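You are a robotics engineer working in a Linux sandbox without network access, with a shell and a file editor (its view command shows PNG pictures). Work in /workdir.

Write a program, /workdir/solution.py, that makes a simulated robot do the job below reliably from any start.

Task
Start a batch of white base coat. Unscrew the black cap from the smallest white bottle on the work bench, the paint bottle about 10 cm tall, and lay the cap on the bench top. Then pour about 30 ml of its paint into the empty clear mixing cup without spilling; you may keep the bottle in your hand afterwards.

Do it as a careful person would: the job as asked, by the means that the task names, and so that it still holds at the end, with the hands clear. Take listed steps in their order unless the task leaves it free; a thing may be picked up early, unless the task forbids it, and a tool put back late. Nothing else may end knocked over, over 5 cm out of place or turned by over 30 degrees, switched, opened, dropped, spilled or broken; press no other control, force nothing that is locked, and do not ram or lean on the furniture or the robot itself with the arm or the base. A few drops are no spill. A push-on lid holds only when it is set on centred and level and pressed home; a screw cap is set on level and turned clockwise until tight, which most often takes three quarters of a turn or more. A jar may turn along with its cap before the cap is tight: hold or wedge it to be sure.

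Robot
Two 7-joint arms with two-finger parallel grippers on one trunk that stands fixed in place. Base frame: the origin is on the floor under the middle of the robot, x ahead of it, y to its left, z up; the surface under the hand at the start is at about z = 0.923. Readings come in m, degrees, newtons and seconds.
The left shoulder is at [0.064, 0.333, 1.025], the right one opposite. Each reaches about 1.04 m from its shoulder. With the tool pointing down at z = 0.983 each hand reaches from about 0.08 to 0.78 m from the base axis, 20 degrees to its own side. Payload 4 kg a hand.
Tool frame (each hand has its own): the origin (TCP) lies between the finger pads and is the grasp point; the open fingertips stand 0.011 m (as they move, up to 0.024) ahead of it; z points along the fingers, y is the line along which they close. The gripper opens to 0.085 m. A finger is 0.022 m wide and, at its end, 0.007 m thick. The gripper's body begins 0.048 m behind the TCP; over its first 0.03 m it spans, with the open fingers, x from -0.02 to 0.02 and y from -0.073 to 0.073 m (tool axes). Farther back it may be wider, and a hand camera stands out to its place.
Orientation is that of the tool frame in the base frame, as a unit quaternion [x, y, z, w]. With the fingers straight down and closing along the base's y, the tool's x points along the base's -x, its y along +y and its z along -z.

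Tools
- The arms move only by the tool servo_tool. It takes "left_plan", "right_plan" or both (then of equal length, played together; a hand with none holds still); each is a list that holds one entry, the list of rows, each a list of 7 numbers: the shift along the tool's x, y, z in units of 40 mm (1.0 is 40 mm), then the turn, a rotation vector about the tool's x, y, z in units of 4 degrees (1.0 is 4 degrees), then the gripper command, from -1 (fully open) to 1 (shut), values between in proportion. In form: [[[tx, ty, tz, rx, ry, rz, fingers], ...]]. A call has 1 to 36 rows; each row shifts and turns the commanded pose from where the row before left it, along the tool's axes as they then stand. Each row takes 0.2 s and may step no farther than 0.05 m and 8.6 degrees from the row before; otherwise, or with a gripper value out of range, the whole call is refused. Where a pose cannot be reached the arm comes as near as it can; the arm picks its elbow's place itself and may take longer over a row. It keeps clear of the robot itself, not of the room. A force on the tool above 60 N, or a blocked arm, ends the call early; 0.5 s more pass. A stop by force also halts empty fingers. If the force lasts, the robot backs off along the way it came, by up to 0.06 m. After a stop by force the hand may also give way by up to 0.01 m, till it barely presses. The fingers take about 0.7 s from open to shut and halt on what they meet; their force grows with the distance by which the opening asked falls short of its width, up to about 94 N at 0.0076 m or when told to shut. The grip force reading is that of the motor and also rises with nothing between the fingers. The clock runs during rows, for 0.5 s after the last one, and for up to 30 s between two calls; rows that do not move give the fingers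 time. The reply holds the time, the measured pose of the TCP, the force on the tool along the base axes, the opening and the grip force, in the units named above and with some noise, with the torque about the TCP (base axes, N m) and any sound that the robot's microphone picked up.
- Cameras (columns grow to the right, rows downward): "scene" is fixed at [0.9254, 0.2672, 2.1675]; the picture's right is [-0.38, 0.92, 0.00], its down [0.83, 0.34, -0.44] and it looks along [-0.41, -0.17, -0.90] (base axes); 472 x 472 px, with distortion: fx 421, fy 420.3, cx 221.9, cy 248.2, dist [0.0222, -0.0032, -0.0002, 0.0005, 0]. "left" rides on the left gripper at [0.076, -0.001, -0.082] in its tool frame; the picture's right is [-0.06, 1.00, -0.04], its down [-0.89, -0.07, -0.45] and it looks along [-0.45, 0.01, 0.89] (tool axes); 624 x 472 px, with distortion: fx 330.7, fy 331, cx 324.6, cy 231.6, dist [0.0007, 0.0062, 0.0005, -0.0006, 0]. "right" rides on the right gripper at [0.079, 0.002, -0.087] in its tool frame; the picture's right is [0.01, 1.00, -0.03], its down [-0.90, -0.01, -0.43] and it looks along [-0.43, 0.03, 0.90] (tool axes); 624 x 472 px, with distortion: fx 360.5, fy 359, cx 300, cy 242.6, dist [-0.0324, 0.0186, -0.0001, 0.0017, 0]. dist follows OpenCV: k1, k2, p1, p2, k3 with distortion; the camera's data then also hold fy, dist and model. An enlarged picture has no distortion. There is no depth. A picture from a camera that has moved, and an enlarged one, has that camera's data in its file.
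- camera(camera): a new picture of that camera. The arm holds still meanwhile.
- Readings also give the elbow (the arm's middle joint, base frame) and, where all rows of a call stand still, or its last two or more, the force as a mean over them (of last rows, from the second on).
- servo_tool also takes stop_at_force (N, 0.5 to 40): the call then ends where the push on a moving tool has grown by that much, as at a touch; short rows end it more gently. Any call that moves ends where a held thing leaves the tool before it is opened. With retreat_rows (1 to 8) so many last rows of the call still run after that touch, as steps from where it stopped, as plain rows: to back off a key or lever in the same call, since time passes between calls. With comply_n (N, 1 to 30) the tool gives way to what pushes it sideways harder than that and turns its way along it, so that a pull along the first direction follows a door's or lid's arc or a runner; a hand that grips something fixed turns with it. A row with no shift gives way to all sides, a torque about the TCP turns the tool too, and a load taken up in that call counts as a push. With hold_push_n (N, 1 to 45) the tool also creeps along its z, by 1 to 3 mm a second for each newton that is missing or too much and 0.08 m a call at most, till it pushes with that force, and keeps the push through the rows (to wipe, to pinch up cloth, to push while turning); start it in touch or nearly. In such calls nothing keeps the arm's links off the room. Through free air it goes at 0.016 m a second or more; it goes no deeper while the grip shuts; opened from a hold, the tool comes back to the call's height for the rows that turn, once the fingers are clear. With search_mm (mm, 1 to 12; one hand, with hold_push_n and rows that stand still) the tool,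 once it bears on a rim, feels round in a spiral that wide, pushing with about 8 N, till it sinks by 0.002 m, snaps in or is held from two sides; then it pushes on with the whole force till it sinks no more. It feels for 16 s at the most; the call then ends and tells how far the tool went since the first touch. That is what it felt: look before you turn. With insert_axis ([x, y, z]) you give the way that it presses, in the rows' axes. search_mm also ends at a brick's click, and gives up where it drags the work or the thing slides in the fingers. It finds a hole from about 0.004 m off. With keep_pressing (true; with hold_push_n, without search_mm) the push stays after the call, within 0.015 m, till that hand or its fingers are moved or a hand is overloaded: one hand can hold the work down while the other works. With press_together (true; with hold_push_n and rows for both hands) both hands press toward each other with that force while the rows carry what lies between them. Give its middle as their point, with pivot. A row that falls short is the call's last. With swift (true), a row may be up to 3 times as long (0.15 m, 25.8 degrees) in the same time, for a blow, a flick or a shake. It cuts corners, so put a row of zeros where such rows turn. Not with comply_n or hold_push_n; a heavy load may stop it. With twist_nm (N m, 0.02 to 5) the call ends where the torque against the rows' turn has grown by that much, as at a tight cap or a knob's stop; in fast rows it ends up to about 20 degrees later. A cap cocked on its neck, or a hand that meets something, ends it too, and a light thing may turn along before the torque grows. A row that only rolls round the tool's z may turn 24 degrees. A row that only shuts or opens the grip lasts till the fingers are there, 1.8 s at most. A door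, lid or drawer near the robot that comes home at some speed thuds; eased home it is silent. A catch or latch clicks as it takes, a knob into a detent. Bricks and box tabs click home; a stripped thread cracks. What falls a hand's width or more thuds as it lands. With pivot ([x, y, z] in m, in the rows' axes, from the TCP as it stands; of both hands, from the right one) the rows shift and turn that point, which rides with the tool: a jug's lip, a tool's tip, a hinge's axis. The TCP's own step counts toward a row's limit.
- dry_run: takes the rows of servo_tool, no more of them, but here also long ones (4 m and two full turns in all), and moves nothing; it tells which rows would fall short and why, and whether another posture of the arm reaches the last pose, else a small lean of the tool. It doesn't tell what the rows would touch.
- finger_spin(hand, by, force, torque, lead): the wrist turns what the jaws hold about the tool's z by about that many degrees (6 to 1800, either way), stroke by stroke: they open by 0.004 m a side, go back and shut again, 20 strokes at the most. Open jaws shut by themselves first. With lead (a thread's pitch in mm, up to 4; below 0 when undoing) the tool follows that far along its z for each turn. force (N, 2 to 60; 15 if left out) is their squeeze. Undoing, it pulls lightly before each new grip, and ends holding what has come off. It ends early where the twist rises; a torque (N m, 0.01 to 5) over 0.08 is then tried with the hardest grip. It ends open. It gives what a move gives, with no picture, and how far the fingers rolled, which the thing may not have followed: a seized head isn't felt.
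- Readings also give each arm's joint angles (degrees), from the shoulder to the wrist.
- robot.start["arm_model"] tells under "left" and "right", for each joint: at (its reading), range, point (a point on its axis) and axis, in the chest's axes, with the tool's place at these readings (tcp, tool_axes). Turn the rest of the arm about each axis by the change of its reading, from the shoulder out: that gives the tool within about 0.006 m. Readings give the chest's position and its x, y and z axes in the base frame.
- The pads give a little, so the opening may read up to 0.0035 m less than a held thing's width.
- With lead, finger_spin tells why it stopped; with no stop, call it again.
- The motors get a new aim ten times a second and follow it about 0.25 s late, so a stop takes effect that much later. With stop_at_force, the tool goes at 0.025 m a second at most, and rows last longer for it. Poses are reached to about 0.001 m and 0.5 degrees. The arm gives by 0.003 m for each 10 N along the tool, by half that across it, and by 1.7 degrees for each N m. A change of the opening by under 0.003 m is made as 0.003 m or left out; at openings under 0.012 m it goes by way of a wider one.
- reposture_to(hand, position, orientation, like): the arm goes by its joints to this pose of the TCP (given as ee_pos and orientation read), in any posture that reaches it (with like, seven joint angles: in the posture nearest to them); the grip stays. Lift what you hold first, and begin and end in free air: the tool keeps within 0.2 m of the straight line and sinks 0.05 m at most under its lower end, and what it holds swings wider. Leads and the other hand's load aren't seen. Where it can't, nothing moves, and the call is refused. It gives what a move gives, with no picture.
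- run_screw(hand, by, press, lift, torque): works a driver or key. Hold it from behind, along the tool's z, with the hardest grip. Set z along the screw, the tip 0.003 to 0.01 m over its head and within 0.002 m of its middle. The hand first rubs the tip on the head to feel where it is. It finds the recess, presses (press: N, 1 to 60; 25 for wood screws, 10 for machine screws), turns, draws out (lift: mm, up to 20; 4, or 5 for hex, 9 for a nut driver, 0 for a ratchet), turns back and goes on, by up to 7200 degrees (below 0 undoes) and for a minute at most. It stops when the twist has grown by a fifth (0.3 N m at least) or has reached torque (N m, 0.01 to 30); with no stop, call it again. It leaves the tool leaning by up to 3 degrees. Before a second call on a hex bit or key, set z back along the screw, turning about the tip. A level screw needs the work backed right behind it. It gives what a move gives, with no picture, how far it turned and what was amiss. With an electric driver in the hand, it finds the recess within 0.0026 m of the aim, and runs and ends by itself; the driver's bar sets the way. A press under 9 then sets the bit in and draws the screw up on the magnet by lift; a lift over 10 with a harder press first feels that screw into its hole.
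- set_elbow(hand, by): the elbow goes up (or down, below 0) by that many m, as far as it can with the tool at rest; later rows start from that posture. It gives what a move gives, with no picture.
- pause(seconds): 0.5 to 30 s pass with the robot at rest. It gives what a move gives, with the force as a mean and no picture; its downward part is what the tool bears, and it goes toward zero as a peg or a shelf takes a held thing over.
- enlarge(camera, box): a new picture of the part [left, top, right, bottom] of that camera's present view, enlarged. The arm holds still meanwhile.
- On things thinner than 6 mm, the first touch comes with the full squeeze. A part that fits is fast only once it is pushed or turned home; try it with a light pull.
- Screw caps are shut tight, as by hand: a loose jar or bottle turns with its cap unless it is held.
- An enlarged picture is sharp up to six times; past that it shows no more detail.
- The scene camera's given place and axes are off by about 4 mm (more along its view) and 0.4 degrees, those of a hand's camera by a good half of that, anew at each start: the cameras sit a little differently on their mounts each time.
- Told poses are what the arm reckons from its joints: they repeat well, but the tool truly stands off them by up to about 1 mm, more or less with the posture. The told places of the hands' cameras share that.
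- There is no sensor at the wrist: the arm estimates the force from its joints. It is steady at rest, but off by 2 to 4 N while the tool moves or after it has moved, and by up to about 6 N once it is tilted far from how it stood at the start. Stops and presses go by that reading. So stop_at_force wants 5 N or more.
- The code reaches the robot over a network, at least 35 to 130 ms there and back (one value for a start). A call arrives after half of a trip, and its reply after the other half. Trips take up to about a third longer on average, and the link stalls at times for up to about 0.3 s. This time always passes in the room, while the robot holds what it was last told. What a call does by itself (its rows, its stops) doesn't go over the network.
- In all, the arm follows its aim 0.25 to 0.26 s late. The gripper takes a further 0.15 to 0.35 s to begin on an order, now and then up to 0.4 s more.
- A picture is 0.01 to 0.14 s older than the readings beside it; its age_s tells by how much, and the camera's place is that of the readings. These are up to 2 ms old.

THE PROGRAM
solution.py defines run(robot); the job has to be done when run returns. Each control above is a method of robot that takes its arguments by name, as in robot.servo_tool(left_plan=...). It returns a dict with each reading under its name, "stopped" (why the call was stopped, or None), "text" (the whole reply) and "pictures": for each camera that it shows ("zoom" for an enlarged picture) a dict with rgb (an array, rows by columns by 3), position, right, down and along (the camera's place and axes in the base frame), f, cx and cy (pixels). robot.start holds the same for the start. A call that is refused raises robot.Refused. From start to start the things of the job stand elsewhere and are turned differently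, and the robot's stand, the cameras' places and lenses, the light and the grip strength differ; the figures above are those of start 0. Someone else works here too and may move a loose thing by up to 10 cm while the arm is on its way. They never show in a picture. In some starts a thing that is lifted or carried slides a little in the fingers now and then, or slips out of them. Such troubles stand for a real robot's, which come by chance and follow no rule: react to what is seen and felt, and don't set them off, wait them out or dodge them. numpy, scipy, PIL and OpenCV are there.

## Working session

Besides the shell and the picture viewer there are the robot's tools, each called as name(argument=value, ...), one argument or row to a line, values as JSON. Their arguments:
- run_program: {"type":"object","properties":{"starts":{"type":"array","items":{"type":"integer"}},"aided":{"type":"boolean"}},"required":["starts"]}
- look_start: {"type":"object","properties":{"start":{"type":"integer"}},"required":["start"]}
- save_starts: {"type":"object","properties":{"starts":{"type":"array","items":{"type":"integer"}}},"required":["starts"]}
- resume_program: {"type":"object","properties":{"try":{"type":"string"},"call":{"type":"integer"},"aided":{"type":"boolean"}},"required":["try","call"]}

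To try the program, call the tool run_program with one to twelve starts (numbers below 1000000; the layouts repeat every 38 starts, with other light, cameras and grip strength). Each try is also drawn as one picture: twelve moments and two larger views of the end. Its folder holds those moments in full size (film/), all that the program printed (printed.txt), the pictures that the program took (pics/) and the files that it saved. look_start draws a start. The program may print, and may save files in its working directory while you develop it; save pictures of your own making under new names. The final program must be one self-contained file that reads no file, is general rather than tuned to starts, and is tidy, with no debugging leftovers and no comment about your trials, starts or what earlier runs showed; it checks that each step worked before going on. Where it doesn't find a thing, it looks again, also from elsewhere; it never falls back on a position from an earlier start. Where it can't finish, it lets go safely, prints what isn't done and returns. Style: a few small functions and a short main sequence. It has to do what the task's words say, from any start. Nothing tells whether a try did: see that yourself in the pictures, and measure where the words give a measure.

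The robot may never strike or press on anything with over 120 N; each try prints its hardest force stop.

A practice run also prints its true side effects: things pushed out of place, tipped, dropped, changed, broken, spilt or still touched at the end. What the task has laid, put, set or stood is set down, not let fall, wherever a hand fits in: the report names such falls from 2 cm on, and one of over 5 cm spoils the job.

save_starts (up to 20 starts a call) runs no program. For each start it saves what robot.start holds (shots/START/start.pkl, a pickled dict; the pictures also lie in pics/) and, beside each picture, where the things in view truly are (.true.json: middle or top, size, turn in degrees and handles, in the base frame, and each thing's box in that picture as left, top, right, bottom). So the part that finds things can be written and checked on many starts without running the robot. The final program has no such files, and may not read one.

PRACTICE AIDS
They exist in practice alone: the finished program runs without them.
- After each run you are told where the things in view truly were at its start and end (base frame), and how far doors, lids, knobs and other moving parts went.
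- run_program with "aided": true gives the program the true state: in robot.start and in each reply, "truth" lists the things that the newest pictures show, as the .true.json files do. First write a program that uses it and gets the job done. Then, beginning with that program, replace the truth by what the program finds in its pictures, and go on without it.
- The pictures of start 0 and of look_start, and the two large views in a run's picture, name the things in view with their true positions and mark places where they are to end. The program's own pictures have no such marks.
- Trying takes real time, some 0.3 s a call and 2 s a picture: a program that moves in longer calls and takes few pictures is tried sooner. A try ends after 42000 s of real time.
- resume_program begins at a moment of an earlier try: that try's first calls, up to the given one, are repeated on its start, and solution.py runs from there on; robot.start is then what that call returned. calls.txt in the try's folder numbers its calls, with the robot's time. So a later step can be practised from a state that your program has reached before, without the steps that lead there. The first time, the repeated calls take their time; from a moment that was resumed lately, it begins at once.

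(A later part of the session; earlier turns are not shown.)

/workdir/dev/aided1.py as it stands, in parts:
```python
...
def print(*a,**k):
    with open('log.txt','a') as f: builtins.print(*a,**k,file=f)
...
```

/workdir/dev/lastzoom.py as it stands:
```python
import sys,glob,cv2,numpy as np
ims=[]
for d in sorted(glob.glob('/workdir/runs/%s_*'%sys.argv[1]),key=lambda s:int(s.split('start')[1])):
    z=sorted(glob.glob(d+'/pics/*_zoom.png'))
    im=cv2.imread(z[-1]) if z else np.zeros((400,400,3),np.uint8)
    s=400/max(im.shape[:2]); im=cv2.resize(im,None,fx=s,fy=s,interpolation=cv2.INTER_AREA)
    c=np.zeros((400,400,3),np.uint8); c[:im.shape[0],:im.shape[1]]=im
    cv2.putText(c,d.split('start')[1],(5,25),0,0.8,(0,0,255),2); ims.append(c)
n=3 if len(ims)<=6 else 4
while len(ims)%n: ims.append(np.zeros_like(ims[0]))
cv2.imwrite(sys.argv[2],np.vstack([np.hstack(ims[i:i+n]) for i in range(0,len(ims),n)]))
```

View /workdir/dev/m037.png

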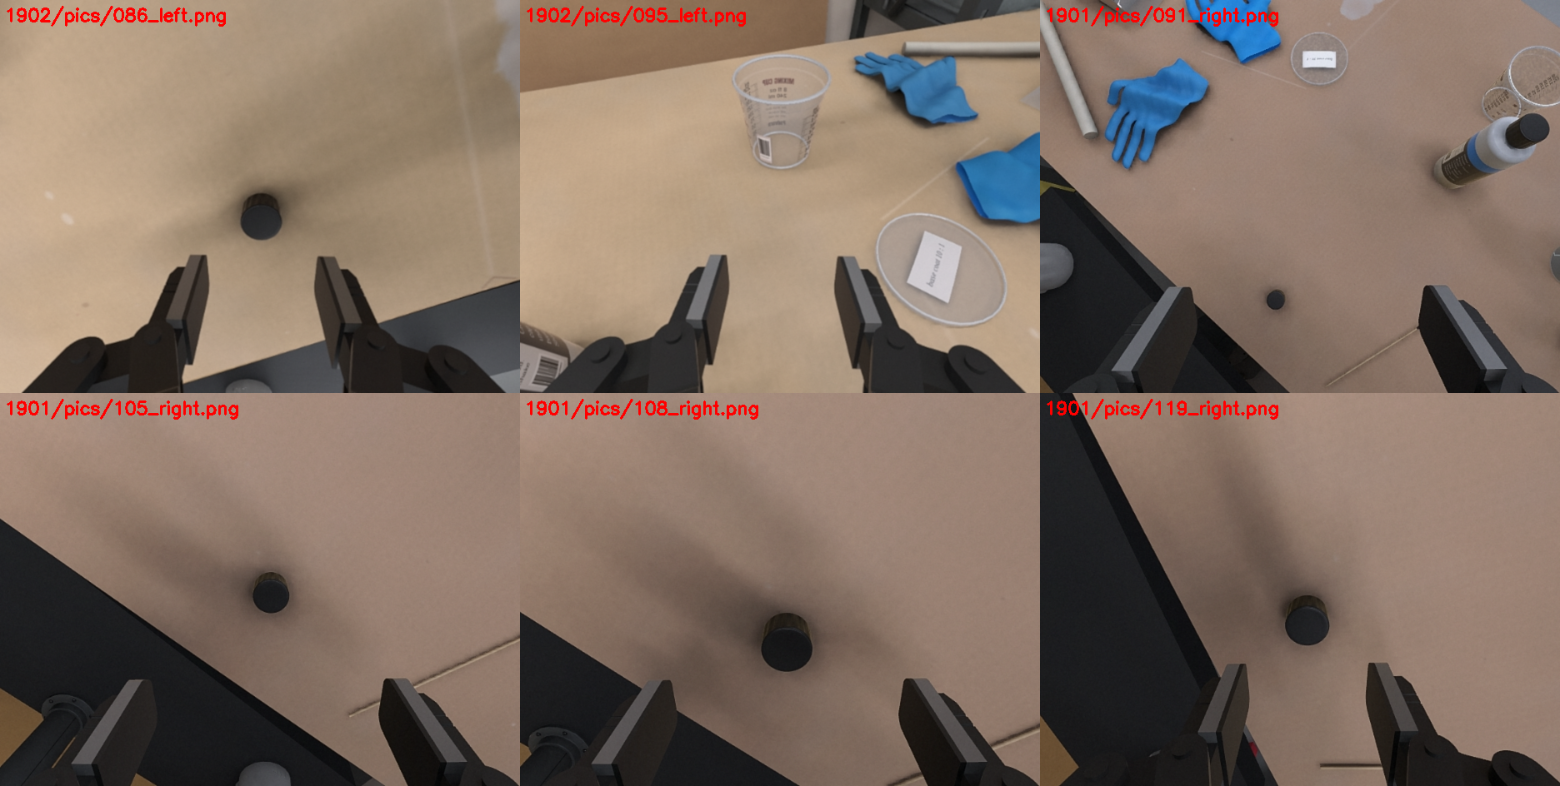

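View /workdir/dev/z037.png

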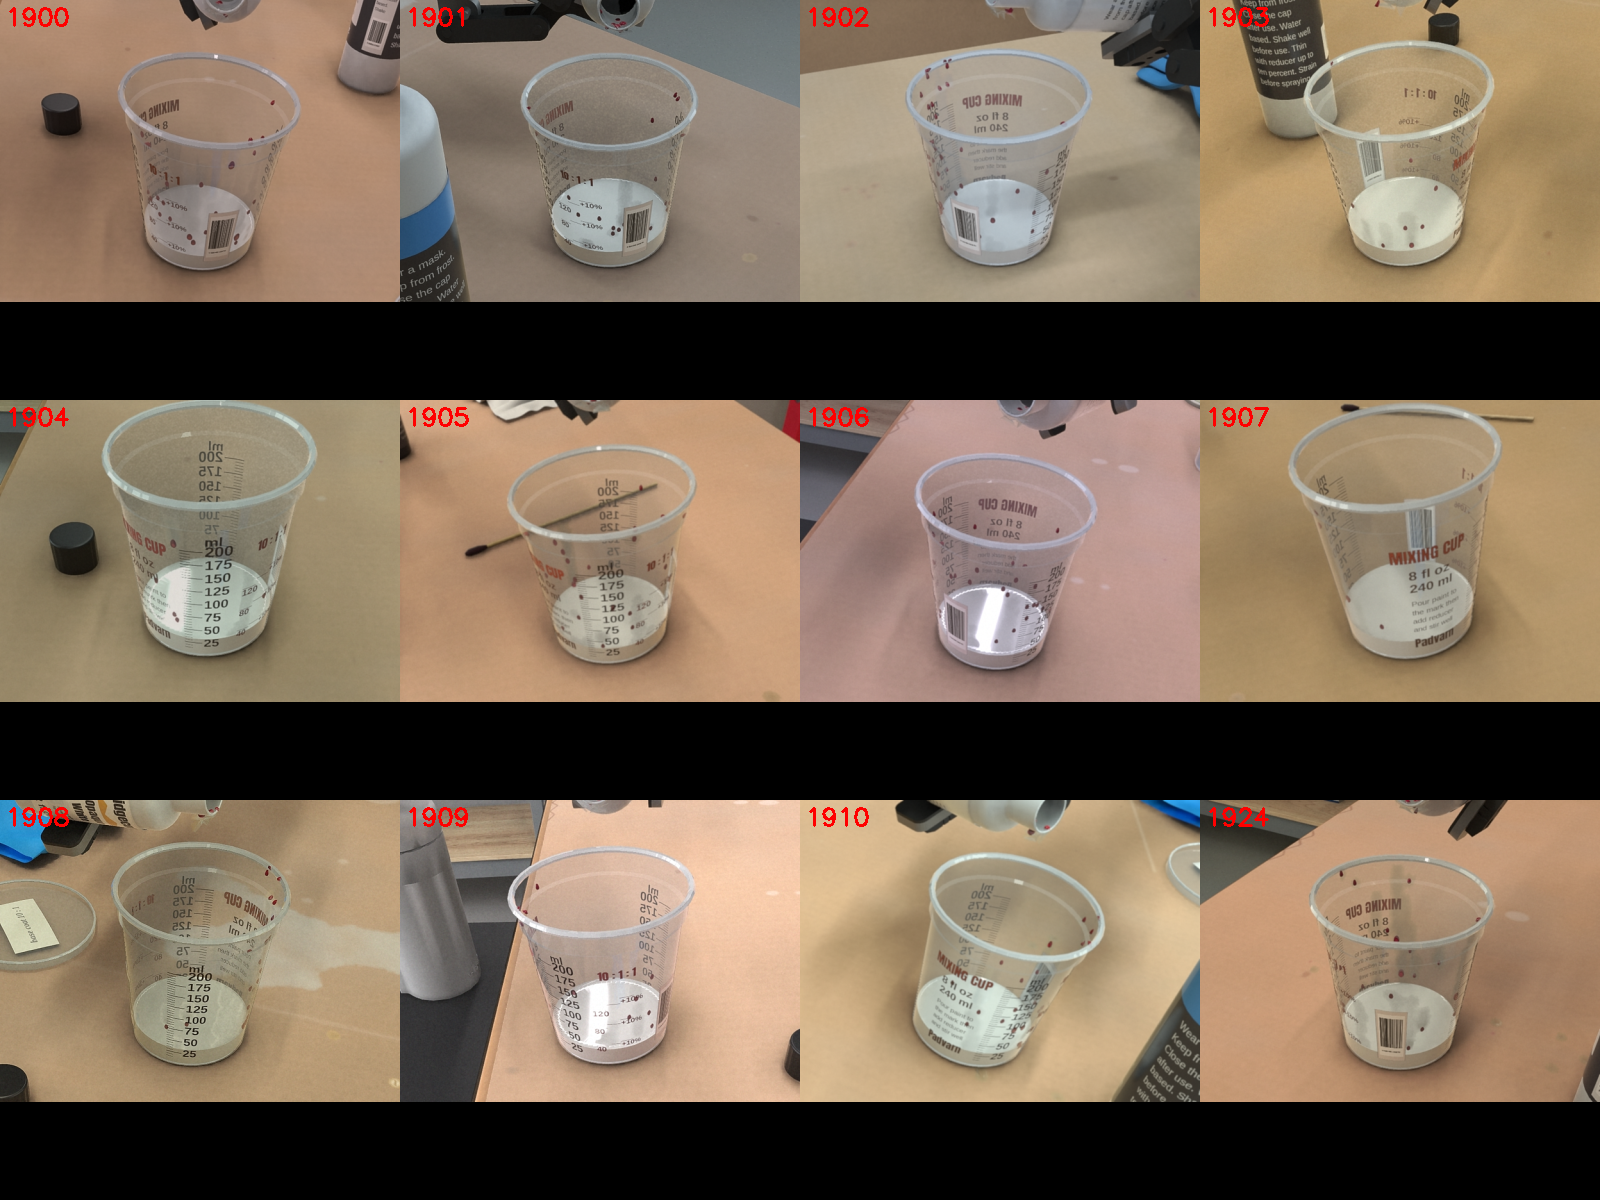

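run_program(
  starts=[1911,1912,1913,1914,1915,1916,1917,1918,1919,1920,1921,1922],
)

```text
start 1911: the program ran to its end; ended at 240 s after 127 calls; force stops 0; side effects: none; picture: runs/038_start1911/film.png
truly, at the start (base frame, m): white paint bottle middle [0.406, -0.072, 0.967], turned -107.0 degrees; work bench top top [0.589, 0.099, 0.919], turned -86.0 degrees; mixing cup middle [0.727, 0.095, 0.96], turned 54.0 degrees; bottle cap middle [0.406, -0.072, 1.011], turned -107.0 degrees; bottle cap middle [0.566, 0.121, 1.078], turned -99.0 degrees; bottle cap middle [0.534, 0.328, 1.115], turned -75.0 degrees; gloss clear bottle middle [0.566, 0.121, 1.002], turned -99.0 degrees; reducer bottle middle [0.534, 0.328, 1.02], turned -75.0 degrees; paper slip middle [0.565, -0.163, 0.922], its own corners [[0.537, -0.154, 0.921], [0.573, -0.191, 0.921], [0.593, -0.172, 0.921], [0.557, -0.134, 0.921]], 100% lying open; cup lid middle [0.565, -0.163, 0.922], turned -86.0 degrees; nitrile glove middle [0.609, -0.317, 0.93]; bottle cap middle [0.623, 0.374, 1.011], turned -90.0 degrees; candy paint bottle middle [0.623, 0.374, 0.967], turned -90.0 degrees
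truly, at the end (base frame, m): white paint bottle middle [0.73, 0.103, 1.252], turned -88.0 degrees; work bench top top [0.589, 0.099, 0.919], turned -86.0 degrees; mixing cup middle [0.727, 0.095, 0.96], turned 54.0 degrees; paper slip middle [0.565, -0.163, 0.922], its own corners [[0.537, -0.154, 0.921], [0.573, -0.191, 0.921], [0.593, -0.172, 0.921], [0.557, -0.134, 0.921]], 100% lying open; cup lid middle [0.565, -0.163, 0.922], turned -86.0 degrees; bottle cap middle [0.566, 0.121, 1.078], turned -99.0 degrees; gloss clear bottle middle [0.566, 0.121, 1.002], turned -99.0 degrees; nitrile glove middle [0.802, -0.285, 0.93]; nitrile glove middle [0.609, -0.317, 0.93]; bottle cap middle [0.379, -0.001, 0.927], turned 110.0 degrees; bottle cap middle [0.534, 0.328, 1.115], turned -75.0 degrees; cotton swab middle [0.841, 0.237, 0.92], turned 21.0 degrees; bottle cap middle [0.623, 0.374, 1.011], turned -90.0 degrees; reducer bottle middle [0.534, 0.328, 1.02], turned -75.0 degrees; candy paint bottle middle [0.623, 0.374, 0.967], turned -90.0 degrees; masking film roll middle [0.86, -0.437, 0.927], turned -18.0 degrees
Done: the cap lies on the bench and the cup holds 29 ml.

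start 1912: the program ran to its end; ended at 256 s after 133 calls; force stops 0; side effects: none; picture: runs/038_start1912/film.png
truly, at the start (base frame, m): white paint bottle middle [0.702, -0.012, 0.966], turned 33.0 degrees; work bench top top [0.908, 0.069, 0.918], turned -96.0 degrees; mixing cup middle [0.614, 0.048, 0.959], turned -34.0 degrees; bottle cap middle [0.702, -0.012, 1.01], turned 33.0 degrees
truly, at the end (base frame, m): white paint bottle middle [0.605, 0.044, 1.254], turned 3.0 degrees; work bench top top [0.908, 0.069, 0.918], turned -96.0 degrees; mixing cup middle [0.614, 0.048, 0.959], turned -34.0 degrees; bottle cap middle [0.639, 0.18, 0.926], turned 38.0 degrees; bottle cap middle [0.865, 0.094, 1.077], turned -153.0 degrees; gloss clear bottle middle [0.865, 0.094, 1.001], turned -153.0 degrees; reducer bottle middle [0.89, 0.302, 1.019], turned -148.0 degrees; bottle cap middle [0.89, 0.302, 1.114], turned -148.0 degrees; paper slip middle [0.836, -0.184, 0.921], its own corners [[0.81, -0.17, 0.92], [0.838, -0.214, 0.92], [0.862, -0.198, 0.92], [0.833, -0.155, 0.92]], 100% lying open; cup lid middle [0.836, -0.184, 0.921], turned -96.0 degrees
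Done: the cap lies on the bench and the cup holds 29 ml.

start 1913: the program ran to its end; ended at 242 s after 130 calls; force stops 0; side effects: none; picture: runs/038_start1913/film.png
truly, at the start (base frame, m): white paint bottle middle [0.75, -0.106, 0.959], turned 180.0 degrees; work bench top top [0.927, 0.164, 0.911], turned -87.0 degrees; mixing cup middle [0.719, 0.087, 0.952], turned 146.0 degrees
truly, at the end (base frame, m): white paint bottle middle [0.716, 0.096, 1.244], turned -111.0 degrees; work bench top top [0.927, 0.164, 0.911], turned -87.0 degrees; mixing cup middle [0.719, 0.087, 0.952], turned 146.0 degrees; bottle cap middle [0.661, -0.081, 0.919], turned 55.0 degrees; bottle cap middle [0.899, 0.185, 1.07], turned -101.0 degrees; paper slip middle [0.897, -0.097, 0.914], its own corners [[0.869, -0.088, 0.913], [0.905, -0.126, 0.913], [0.925, -0.106, 0.913], [0.89, -0.068, 0.913]], 100% lying open; cup lid middle [0.897, -0.097, 0.914], turned -87.0 degrees; gloss clear bottle middle [0.899, 0.185, 0.994], turned -101.0 degrees; nitrile glove middle [0.938, -0.252, 0.922]; bottle cap middle [0.899, 0.396, 1.107], turned -141.0 degrees; reducer bottle middle [0.899, 0.396, 1.012], turned -141.0 degrees
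Done: the cap lies on the bench and the cup holds 30 ml.

start 1914: the program ran to its end; ended at 269 s after 133 calls; force stops 0; side effects: none; picture: runs/038_start1914/film.png
truly, at the start (base frame, m): white paint bottle middle [0.484, 0.157, 0.96], turned -4.0 degrees; work bench top top [0.595, -0.103, 0.912], turned 96.0 degrees; mixing cup middle [0.78, -0.119, 0.953], turned -142.0 degrees; bottle cap middle [0.484, 0.157, 1.004], turned -4.0 degrees; nitrile glove middle [0.368, 0.273, 0.923]; bottle cap middle [0.632, -0.131, 1.071], turned 144.0 degrees; masking film roll middle [0.305, 0.422, 0.92], turned 164.0 degrees; nitrile glove middle [0.559, 0.312, 0.923]; gloss clear bottle middle [0.632, -0.131, 0.995], turned 144.0 degrees; cotton swab middle [0.452, -0.301, 0.914], turned 115.0 degrees; bottle cap middle [0.656, -0.342, 1.108], turned 95.0 degrees; paper slip middle [0.609, 0.159, 0.915], its own corners [[0.638, 0.152, 0.914], [0.6, 0.187, 0.914], [0.581, 0.167, 0.914], [0.618, 0.131, 0.914]], 100% lying open; cup lid middle [0.609, 0.159, 0.915], turned 96.0 degrees; stir stick middle [0.466, 0.588, 0.967], turned 93.0 degrees; bottle cap middle [0.582, -0.397, 1.004], turned 136.0 degrees; reducer bottle middle [0.656, -0.342, 1.013], turned 95.0 degrees
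truly, at the end (base frame, m): white paint bottle middle [0.781, -0.127, 1.24], turned -41.0 degrees; work bench top top [0.595, -0.103, 0.912], turned 96.0 degrees; mixing cup middle [0.78, -0.119, 0.953], turned -142.0 degrees; paper slip middle [0.609, 0.159, 0.915], its own corners [[0.638, 0.152, 0.914], [0.6, 0.187, 0.914], [0.581, 0.167, 0.914], [0.618, 0.131, 0.914]], 100% lying open; cup lid middle [0.609, 0.159, 0.915], turned 96.0 degrees; bottle cap middle [0.632, -0.131, 1.071], turned 144.0 degrees; gloss clear bottle middle [0.632, -0.131, 0.995], turned 144.0 degrees; bottle cap middle [0.656, -0.342, 1.108], turned 95.0 degrees; nitrile glove middle [0.559, 0.312, 0.923]; bottle cap middle [0.419, 0.101, 0.92], turned -56.0 degrees; reducer bottle middle [0.656, -0.342, 1.013], turned 95.0 degrees; bottle cap middle [0.582, -0.397, 1.004], turned 136.0 degrees; nitrile glove middle [0.368, 0.273, 0.923]; candy paint bottle middle [0.582, -0.397, 0.96], turned 136.0 degrees
truly, parts that move: right glasses arm turns from 84 (shut) to 0 (open) degrees: -0 at the start, -0 to -0 on the way, -0 at the end
Done: the cap lies on the bench and the cup holds 29 ml.

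start 1915: the program ran to its end; ended at 254 s after 127 calls; force stops 0; side effects: none; picture: runs/038_start1915/film.png
truly, at the start (base frame, m): white paint bottle middle [0.431, 0.127, 0.96], turned 60.0 degrees; work bench top top [0.571, 0.114, 0.912], turned -96.0 degrees; mixing cup middle [0.742, 0.107, 0.953], turned -140.0 degrees; bottle cap middle [0.431, 0.127, 1.004], turned 60.0 degrees; bottle cap middle [0.524, 0.14, 1.071], turned -116.0 degrees; bottle cap middle [0.558, 0.351, 1.108], turned -117.0 degrees; gloss clear bottle middle [0.524, 0.14, 0.995], turned -116.0 degrees; paper slip middle [0.503, -0.14, 0.915], its own corners [[0.477, -0.126, 0.914], [0.506, -0.169, 0.914], [0.529, -0.153, 0.914], [0.5, -0.11, 0.914]], 100% lying open; cup lid middle [0.503, -0.14, 0.915], turned -96.0 degrees; reducer bottle middle [0.558, 0.351, 1.013], turned -117.0 degrees; nitrile glove middle [0.52, -0.299, 0.923]
truly, at the end (base frame, m): white paint bottle middle [0.744, 0.097, 1.245], turned -21.0 degrees; work bench top top [0.571, 0.114, 0.912], turned -96.0 degrees; mixing cup middle [0.742, 0.107, 0.953], turned -140.0 degrees; bottle cap middle [0.524, 0.14, 1.071], turned -116.0 degrees; bottle cap middle [0.558, 0.351, 1.108], turned -117.0 degrees; gloss clear bottle middle [0.524, 0.14, 0.995], turned -116.0 degrees; reducer bottle middle [0.558, 0.351, 1.013], turned -117.0 degrees; bottle cap middle [0.657, 0.376, 1.004], turned -148.0 degrees; bottle cap middle [0.379, 0.061, 0.92], turned -15.0 degrees; candy paint bottle middle [0.657, 0.376, 0.96], turned -148.0 degrees; cotton swab middle [0.731, 0.25, 0.913], turned -45.0 degrees; sanding pad middle [0.608, 0.478, 0.914], turned -91.0 degrees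; paper slip middle [0.503, -0.14, 0.915], its own corners [[0.477, -0.126, 0.914], [0.506, -0.169, 0.914], [0.529, -0.153, 0.914], [0.5, -0.11, 0.914]], 100% lying open; cup lid middle [0.503, -0.14, 0.915], turned -96.0 degrees
Done: the cap lies on the bench and the cup holds 29 ml.

start 1916: the program ran to its end; ended at 236 s after 124 calls; force stops 0; side effects: none; picture: runs/038_start1916/film.png
truly, at the start (base frame, m): white paint bottle middle [0.389, 0.105, 0.969], turned -46.0 degrees; work bench top top [0.546, -0.057, 0.92], turned 96.0 degrees; mixing cup middle [0.716, -0.092, 0.961], turned -94.0 degrees; bottle cap middle [0.389, 0.105, 1.012], turned -46.0 degrees; bottle cap middle [0.575, -0.072, 1.079], turned 112.0 degrees; gloss clear bottle middle [0.575, -0.072, 1.003], turned 112.0 degrees; bottle cap middle [0.601, -0.296, 1.116], turned 153.0 degrees; cotton swab middle [0.396, -0.266, 0.922], turned 156.0 degrees; bottle cap middle [0.523, -0.332, 1.012], turned 94.0 degrees; nitrile glove middle [0.318, 0.319, 0.932]; reducer bottle middle [0.601, -0.296, 1.022], turned 153.0 degrees; candy paint bottle middle [0.523, -0.332, 0.969], turned 94.0 degrees; paper slip middle [0.56, 0.206, 0.923], its own corners [[0.588, 0.198, 0.922], [0.551, 0.234, 0.922], [0.531, 0.214, 0.922], [0.569, 0.178, 0.922]], 100% lying open; cup lid middle [0.56, 0.206, 0.923], turned 96.0 degrees; nitrile glove middle [0.51, 0.358, 0.931]
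truly, at the end (base frame, m): white paint bottle middle [0.716, -0.101, 1.254], turned -65.0 degrees; work bench top top [0.546, -0.057, 0.92], turned 96.0 degrees; mixing cup middle [0.716, -0.092, 0.961], turned -94.0 degrees; paper slip middle [0.56, 0.206, 0.923], its own corners [[0.588, 0.198, 0.922], [0.551, 0.234, 0.922], [0.531, 0.214, 0.922], [0.569, 0.178, 0.922]], 100% lying open; cup lid middle [0.56, 0.206, 0.923], turned 96.0 degrees; gloss clear bottle middle [0.575, -0.072, 1.003], turned 112.0 degrees; bottle cap middle [0.575, -0.072, 1.079], turned 112.0 degrees; bottle cap middle [0.601, -0.296, 1.116], turned 153.0 degrees; nitrile glove middle [0.51, 0.358, 0.931]; reducer bottle middle [0.601, -0.296, 1.022], turned 153.0 degrees; bottle cap middle [0.36, 0.019, 0.929], turned -86.0 degrees; bottle cap middle [0.523, -0.332, 1.012], turned 94.0 degrees; candy paint bottle middle [0.523, -0.332, 0.969], turned 94.0 degrees; nitrile glove middle [0.318, 0.319, 0.932]
truly, parts that move: right glasses arm turns from 84 (shut) to 0 (open) degrees: -0 at the start, -0 to -0 on the way, -0 at the end
Done: the cap lies on the bench and the cup holds 29 ml.

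start 1917: the program ran to its end; ended at 254 s after 135 calls; force stops 0; side effects: none; picture: runs/038_start1917/film.png
truly, at the start (base frame, m): white paint bottle middle [0.366, -0.123, 0.978], turned -50.0 degrees; work bench top top [0.586, 0.112, 0.93], turned -91.0 degrees; mixing cup middle [0.361, -0.028, 0.971], turned -29.0 degrees; bottle cap middle [0.55, 0.142, 1.089], turned -149.0 degrees; bottle cap middle [0.366, -0.123, 1.022], turned -50.0 degrees; gloss clear bottle middle [0.55, 0.142, 1.013], turned -149.0 degrees; bottle cap middle [0.556, 0.355, 1.126], turned -123.0 degrees; paper slip middle [0.537, -0.146, 0.933], its own corners [[0.51, -0.135, 0.932], [0.543, -0.175, 0.932], [0.565, -0.157, 0.932], [0.532, -0.117, 0.932]], 100% lying open; cup lid middle [0.537, -0.146, 0.933], turned -91.0 degrees; reducer bottle middle [0.556, 0.355, 1.031], turned -123.0 degrees; nitrile glove middle [0.567, -0.304, 0.941]
truly, at the end (base frame, m): white paint bottle middle [0.355, -0.022, 1.264], turned -94.0 degrees; work bench top top [0.586, 0.112, 0.93], turned -91.0 degrees; mixing cup middle [0.361, -0.028, 0.971], turned -29.0 degrees; paper slip middle [0.537, -0.146, 0.933], its own corners [[0.51, -0.135, 0.932], [0.543, -0.175, 0.932], [0.565, -0.157, 0.932], [0.532, -0.117, 0.932]], 100% lying open; cup lid middle [0.537, -0.146, 0.933], turned -91.0 degrees; nitrile glove middle [0.567, -0.304, 0.941]; bottle cap middle [0.55, 0.142, 1.089], turned -149.0 degrees; bottle cap middle [0.3, 0.1, 0.938], turned 58.0 degrees; gloss clear bottle middle [0.55, 0.142, 1.013], turned -149.0 degrees; tracing pad middle [0.538, -0.575, 0.964], turned -82.0 degrees; sketch pad middle [0.545, -0.586, 0.973], turned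 -84.0 degrees; wrapped panel pack middle [0.535, -0.575, 0.945], turned -85.0 degrees; plastic bag middle [0.311, -0.649, 0.964]; nitrile glove middle [0.762, -0.29, 0.941]; bottle cap middle [0.556, 0.355, 1.126], turned -123.0 degrees
Done: the cap lies on the bench and the cup holds 29 ml.

start 1918: the program ran to its end; ended at 229 s after 124 calls; force stops 0; side effects: none; picture: runs/038_start1918/film.png
truly, at the start (base frame, m): white paint bottle middle [0.446, -0.189, 0.971], turned -76.0 degrees; work bench top top [0.56, 0.096, 0.923], turned -89.0 degrees; mixing cup middle [0.386, 0.114, 0.964], turned -34.0 degrees; bottle cap middle [0.518, 0.115, 1.082], turned -130.0 degrees; gloss clear bottle middle [0.518, 0.115, 1.006], turned -130.0 degrees; bottle cap middle [0.446, -0.189, 1.015], turned -76.0 degrees; bottle cap middle [0.523, 0.32, 1.119], turned -52.0 degrees; reducer bottle middle [0.523, 0.32, 1.024], turned -52.0 degrees; paper slip middle [0.522, -0.165, 0.926], its own corners [[0.495, -0.154, 0.925], [0.529, -0.193, 0.925], [0.55, -0.175, 0.925], [0.516, -0.136, 0.925]], 100% lying open; cup lid middle [0.522, -0.165, 0.926], turned -89.0 degrees; bottle cap middle [0.597, 0.387, 1.015], turned -101.0 degrees; nitrile glove middle [0.558, -0.321, 0.933]
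truly, at the end (base frame, m): white paint bottle middle [0.386, 0.123, 1.256], turned -37.0 degrees; work bench top top [0.56, 0.096, 0.923], turned -89.0 degrees; mixing cup middle [0.386, 0.114, 0.964], turned -34.0 degrees; bottle cap middle [0.36, -0.101, 0.931], turned 158.0 degrees; paper slip middle [0.522, -0.165, 0.926], its own corners [[0.495, -0.154, 0.925], [0.529, -0.193, 0.925], [0.55, -0.175, 0.925], [0.516, -0.136, 0.925]], 100% lying open; cup lid middle [0.522, -0.165, 0.926], turned -89.0 degrees; bottle cap middle [0.518, 0.115, 1.082], turned -130.0 degrees; gloss clear bottle middle [0.518, 0.115, 1.006], turned -130.0 degrees; bottle cap middle [0.523, 0.32, 1.119], turned -52.0 degrees; nitrile glove middle [0.558, -0.321, 0.933]; reducer bottle middle [0.523, 0.32, 1.024], turned -52.0 degrees; bottle cap middle [0.597, 0.387, 1.015], turned -101.0 degrees; nitrile glove middle [0.753, -0.299, 0.934]; candy paint bottle middle [0.597, 0.387, 0.971], turned -101.0 degrees
Done: the cap lies on the bench and the cup holds 29 ml.

start 1919: the program ran to its end; ended at 249 s after 124 calls; force stops 0; side effects: none; picture: runs/038_start1919/film.png
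truly, at the start (base frame, m): white paint bottle middle [0.587, -0.16, 0.968], turned -117.0 degrees; work bench top top [0.575, 0.058, 0.92], turned -95.0 degrees; mixing cup middle [0.624, 0.078, 0.961], turned 58.0 degrees; bottle cap middle [0.536, 0.076, 1.079], turned -46.0 degrees; gloss clear bottle middle [0.536, 0.076, 1.003], turned -46.0 degrees; bottle cap middle [0.554, 0.288, 1.116], turned -119.0 degrees; reducer bottle middle [0.554, 0.288, 1.021], turned -119.0 degrees; bottle cap middle [0.587, -0.16, 1.012], turned -117.0 degrees; paper slip middle [0.512, -0.197, 0.923], its own corners [[0.485, -0.184, 0.922], [0.515, -0.226, 0.922], [0.538, -0.21, 0.922], [0.508, -0.168, 0.922]], 100% lying open; cup lid middle [0.512, -0.197, 0.923], turned -95.0 degrees; nitrile glove middle [0.532, -0.356, 0.93]; bottle cap middle [0.635, 0.33, 1.012], turned -105.0 degrees; candy paint bottle middle [0.635, 0.33, 0.968], turned -105.0 degrees
truly, at the end (base frame, m): white paint bottle middle [0.636, 0.076, 1.253], turned -112.0 degrees; work bench top top [0.575, 0.058, 0.92], turned -95.0 degrees; mixing cup middle [0.624, 0.078, 0.961], turned 58.0 degrees; bottle cap middle [0.554, 0.288, 1.116], turned -119.0 degrees; reducer bottle middle [0.554, 0.288, 1.021], turned -119.0 degrees; bottle cap middle [0.536, 0.076, 1.079], turned -46.0 degrees; bottle cap middle [0.635, 0.33, 1.012], turned -105.0 degrees; gloss clear bottle middle [0.536, 0.076, 1.003], turned -46.0 degrees; candy paint bottle middle [0.635, 0.33, 0.968], turned -105.0 degrees; sanding pad middle [0.602, 0.432, 0.922], turned -48.0 degrees; cotton swab middle [0.717, 0.193, 0.921], turned -34.0 degrees; bottle cap middle [0.42, -0.02, 0.928], turned -149.0 degrees; light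 towel middle [0.587, 0.653, 0.927], its own corners [[0.436, 0.743, 0.922], [0.557, 0.511, 0.921], [0.753, 0.568, 0.921], [0.647, 0.796, 0.932]], 52% lying open; paper slip middle [0.512, -0.197, 0.923], its own corners [[0.485, -0.184, 0.922], [0.515, -0.226, 0.922], [0.538, -0.21, 0.922], [0.508, -0.168, 0.922]], 100% lying open; cup lid middle [0.512, -0.197, 0.923], turned -95.0 degrees; paper towel middle [0.818, 0.409, 0.93], its own corners [[0.721, 0.47, 0.927], [0.747, 0.331, 0.924], [0.915, 0.343, 0.92], [0.886, 0.493, 0.92]], 82% lying open
Done: the cap lies on the bench and the cup holds 29 ml.

start 1920: the program ran to its end; ended at 315 s after 176 calls; force stops 0; side effects: none; picture: runs/038_start1920/film.png
truly, at the start (base frame, m): white paint bottle middle [0.588, -0.129, 0.973], turned -46.0 degrees; work bench top top [0.727, 0.138, 0.925], turned -87.0 degrees; mixing cup middle [0.53, 0.13, 0.966], turned -25.0 degrees; bottle cap middle [0.588, -0.129, 1.017], turned -46.0 degrees; bottle cap middle [0.701, 0.16, 1.084], turned -138.0 degrees; bottle cap middle [0.671, 0.374, 1.121], turned -102.0 degrees; gloss clear bottle middle [0.701, 0.16, 1.008], turned -138.0 degrees; reducer bottle middle [0.671, 0.374, 1.026], turned -102.0 degrees
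truly, at the end (base frame, m): white paint bottle middle [0.529, 0.138, 1.26], turned 17.0 degrees; work bench top top [0.727, 0.138, 0.925], turned -87.0 degrees; mixing cup middle [0.53, 0.13, 0.966], turned -25.0 degrees; bottle cap middle [0.48, -0.059, 0.933], turned -180.0 degrees; paper slip middle [0.698, -0.124, 0.928], its own corners [[0.67, -0.114, 0.927], [0.706, -0.152, 0.927], [0.726, -0.133, 0.927], [0.691, -0.095, 0.927]], 100% lying open; cup lid middle [0.698, -0.124, 0.928], turned -87.0 degrees; bottle cap middle [0.701, 0.16, 1.084], turned -138.0 degrees; gloss clear bottle middle [0.701, 0.16, 1.008], turned -138.0 degrees; bottle cap middle [0.671, 0.374, 1.121], turned -102.0 degrees; nitrile glove middle [0.74, -0.278, 0.936]; reducer bottle middle [0.671, 0.374, 1.026], turned -102.0 degrees; bottle cap middle [0.756, 0.409, 1.017], turned -146.0 degrees; candy paint bottle middle [0.756, 0.409, 0.973], turned -146.0 degrees
Starting over: the right hand has lost what it held.
Done: the cap lies on the bench and the cup holds 29 ml.

start 1921: the program ran to its end; ended at 254 s after 134 calls; force stops 0; side effects: none; picture: runs/038_start1921/film.png
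truly, at the start (base frame, m): white paint bottle middle [0.748, 0.022, 0.963], turned 33.0 degrees; work bench top top [0.592, 0.036, 0.914], turned -93.0 degrees; mixing cup middle [0.333, 0.083, 0.955], turned 179.0 degrees; bottle cap middle [0.55, 0.061, 1.073], turned -58.0 degrees; bottle cap middle [0.577, 0.262, 1.11], turned -100.0 degrees; gloss clear bottle middle [0.55, 0.061, 0.997], turned -58.0 degrees; reducer bottle middle [0.577, 0.262, 1.016], turned -100.0 degrees; paper slip middle [0.534, -0.22, 0.917], its own corners [[0.507, -0.208, 0.916], [0.538, -0.25, 0.916], [0.56, -0.233, 0.916], [0.529, -0.191, 0.916]], 100% lying open; cup lid middle [0.534, -0.22, 0.917], turned -93.0 degrees; bottle cap middle [0.664, 0.323, 1.006], turned -133.0 degrees; nitrile glove middle [0.557, -0.379, 0.925]; candy paint bottle middle [0.664, 0.323, 0.963], turned -133.0 degrees; sanding pad middle [0.584, 0.393, 0.916], turned -87.0 degrees
truly, at the end (base frame, m): white paint bottle middle [0.337, 0.074, 1.248], turned 0.0 degrees; work bench top top [0.592, 0.036, 0.914], turned -93.0 degrees; mixing cup middle [0.333, 0.083, 0.955], turned 179.0 degrees; bottle cap middle [0.55, 0.061, 1.073], turned -58.0 degrees; reducer bottle middle [0.577, 0.262, 1.016], turned -100.0 degrees; bottle cap middle [0.577, 0.262, 1.11], turned -100.0 degrees; sanding pad middle [0.584, 0.393, 0.916], turned -87.0 degrees; gloss clear bottle middle [0.55, 0.061, 0.997], turned -58.0 degrees; bottle cap middle [0.419, -0.02, 0.923], turned -19.0 degrees; bottle cap middle [0.664, 0.323, 1.006], turned -133.0 degrees; candy paint bottle middle [0.664, 0.323, 0.963], turned -133.0 degrees
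Done: the cap lies on the bench and the cup holds 29 ml.

start 1922: the program ran to its end; ended at 234 s after 127 calls; force stops 0; side effects: none; picture: runs/038_start1922/film.png
truly, at the start (base frame, m): white paint bottle middle [0.62, -0.195, 0.959], turned 101.0 degrees; work bench top top [0.58, 0.08, 0.911], turned -91.0 degrees; mixing cup middle [0.387, 0.181, 0.952], turned 110.0 degrees; bottle cap middle [0.541, 0.101, 1.07], turned -46.0 degrees; gloss clear bottle middle [0.541, 0.101, 0.994], turned -46.0 degrees; bottle cap middle [0.559, 0.314, 1.107], turned -142.0 degrees; reducer bottle middle [0.559, 0.314, 1.012], turned -142.0 degrees; bottle cap middle [0.62, -0.195, 1.003], turned 101.0 degrees; paper slip middle [0.531, -0.178, 0.914], its own corners [[0.504, -0.167, 0.913], [0.536, -0.207, 0.913], [0.558, -0.19, 0.913], [0.526, -0.149, 0.913]], 100% lying open; cup lid middle [0.531, -0.178, 0.914], turned -91.0 degrees; nitrile glove middle [0.56, -0.336, 0.922]; bottle cap middle [0.646, 0.366, 1.003], turned -163.0 degrees
truly, at the end (base frame, m): white paint bottle middle [0.379, 0.187, 1.246], turned 156.0 degrees; work bench top top [0.58, 0.08, 0.911], turned -91.0 degrees; mixing cup middle [0.387, 0.181, 0.952], turned 110.0 degrees; bottle cap middle [0.38, -0.101, 0.919], turned -18.0 degrees; gloss clear bottle middle [0.541, 0.101, 0.994], turned -46.0 degrees; bottle cap middle [0.541, 0.101, 1.07], turned -46.0 degrees; paper slip middle [0.531, -0.178, 0.914], its own corners [[0.504, -0.167, 0.913], [0.536, -0.207, 0.913], [0.558, -0.19, 0.913], [0.526, -0.149, 0.913]], 100% lying open; cup lid middle [0.531, -0.178, 0.914], turned -91.0 degrees; bottle cap middle [0.559, 0.314, 1.107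], turned -142.0 degrees; reducer bottle middle [0.559, 0.314, 1.012], turned -142.0 degrees; nitrile glove middle [0.56, -0.336, 0.922]; bottle cap middle [0.646, 0.366, 1.003], turned -163.0 degrees; candy paint bottle middle [0.646, 0.366, 0.959], turned -163.0 degrees; sanding pad middle [0.538, 0.431, 0.913], turned -65.0 degrees
Done: the cap lies on the bench and the cup holds 29 ml.
```

```bash
cd /workdir && python3 dev/lastzoom.py 038 dev/z038.png; sed -n 34,52p runs/038_start1920/calls.txt | tr '\n' ';'; python3 -c "
import random; random.seed(5); print([random.randrange(2000,999999) for _ in range(10)])"
```

```text
34 49.1 s camera;35 55.3 s reposture_to;36 65.1 s reposture_to;37 65.2 s dry_run;38 68.1 s servo_tool;39 68.2 s camera;40 69.5 s servo_tool;41 69.5 s camera;42 70.7 s servo_tool;43 72.4 s servo_tool;44 74.3 s servo_tool;45 75.6 s servo_tool;46 77.8 s servo_tool;47 78.8 s servo_tool;48 79.5 s servo_tool;49 83.0 s reposture_to;50 84.0 s servo_tool;51 85.0 s servo_tool;52 94.2 s reposture_to;[655159, 269853, 779820, 377951, 835820, 725985, 990230, 884388, 777839, 685704]
```

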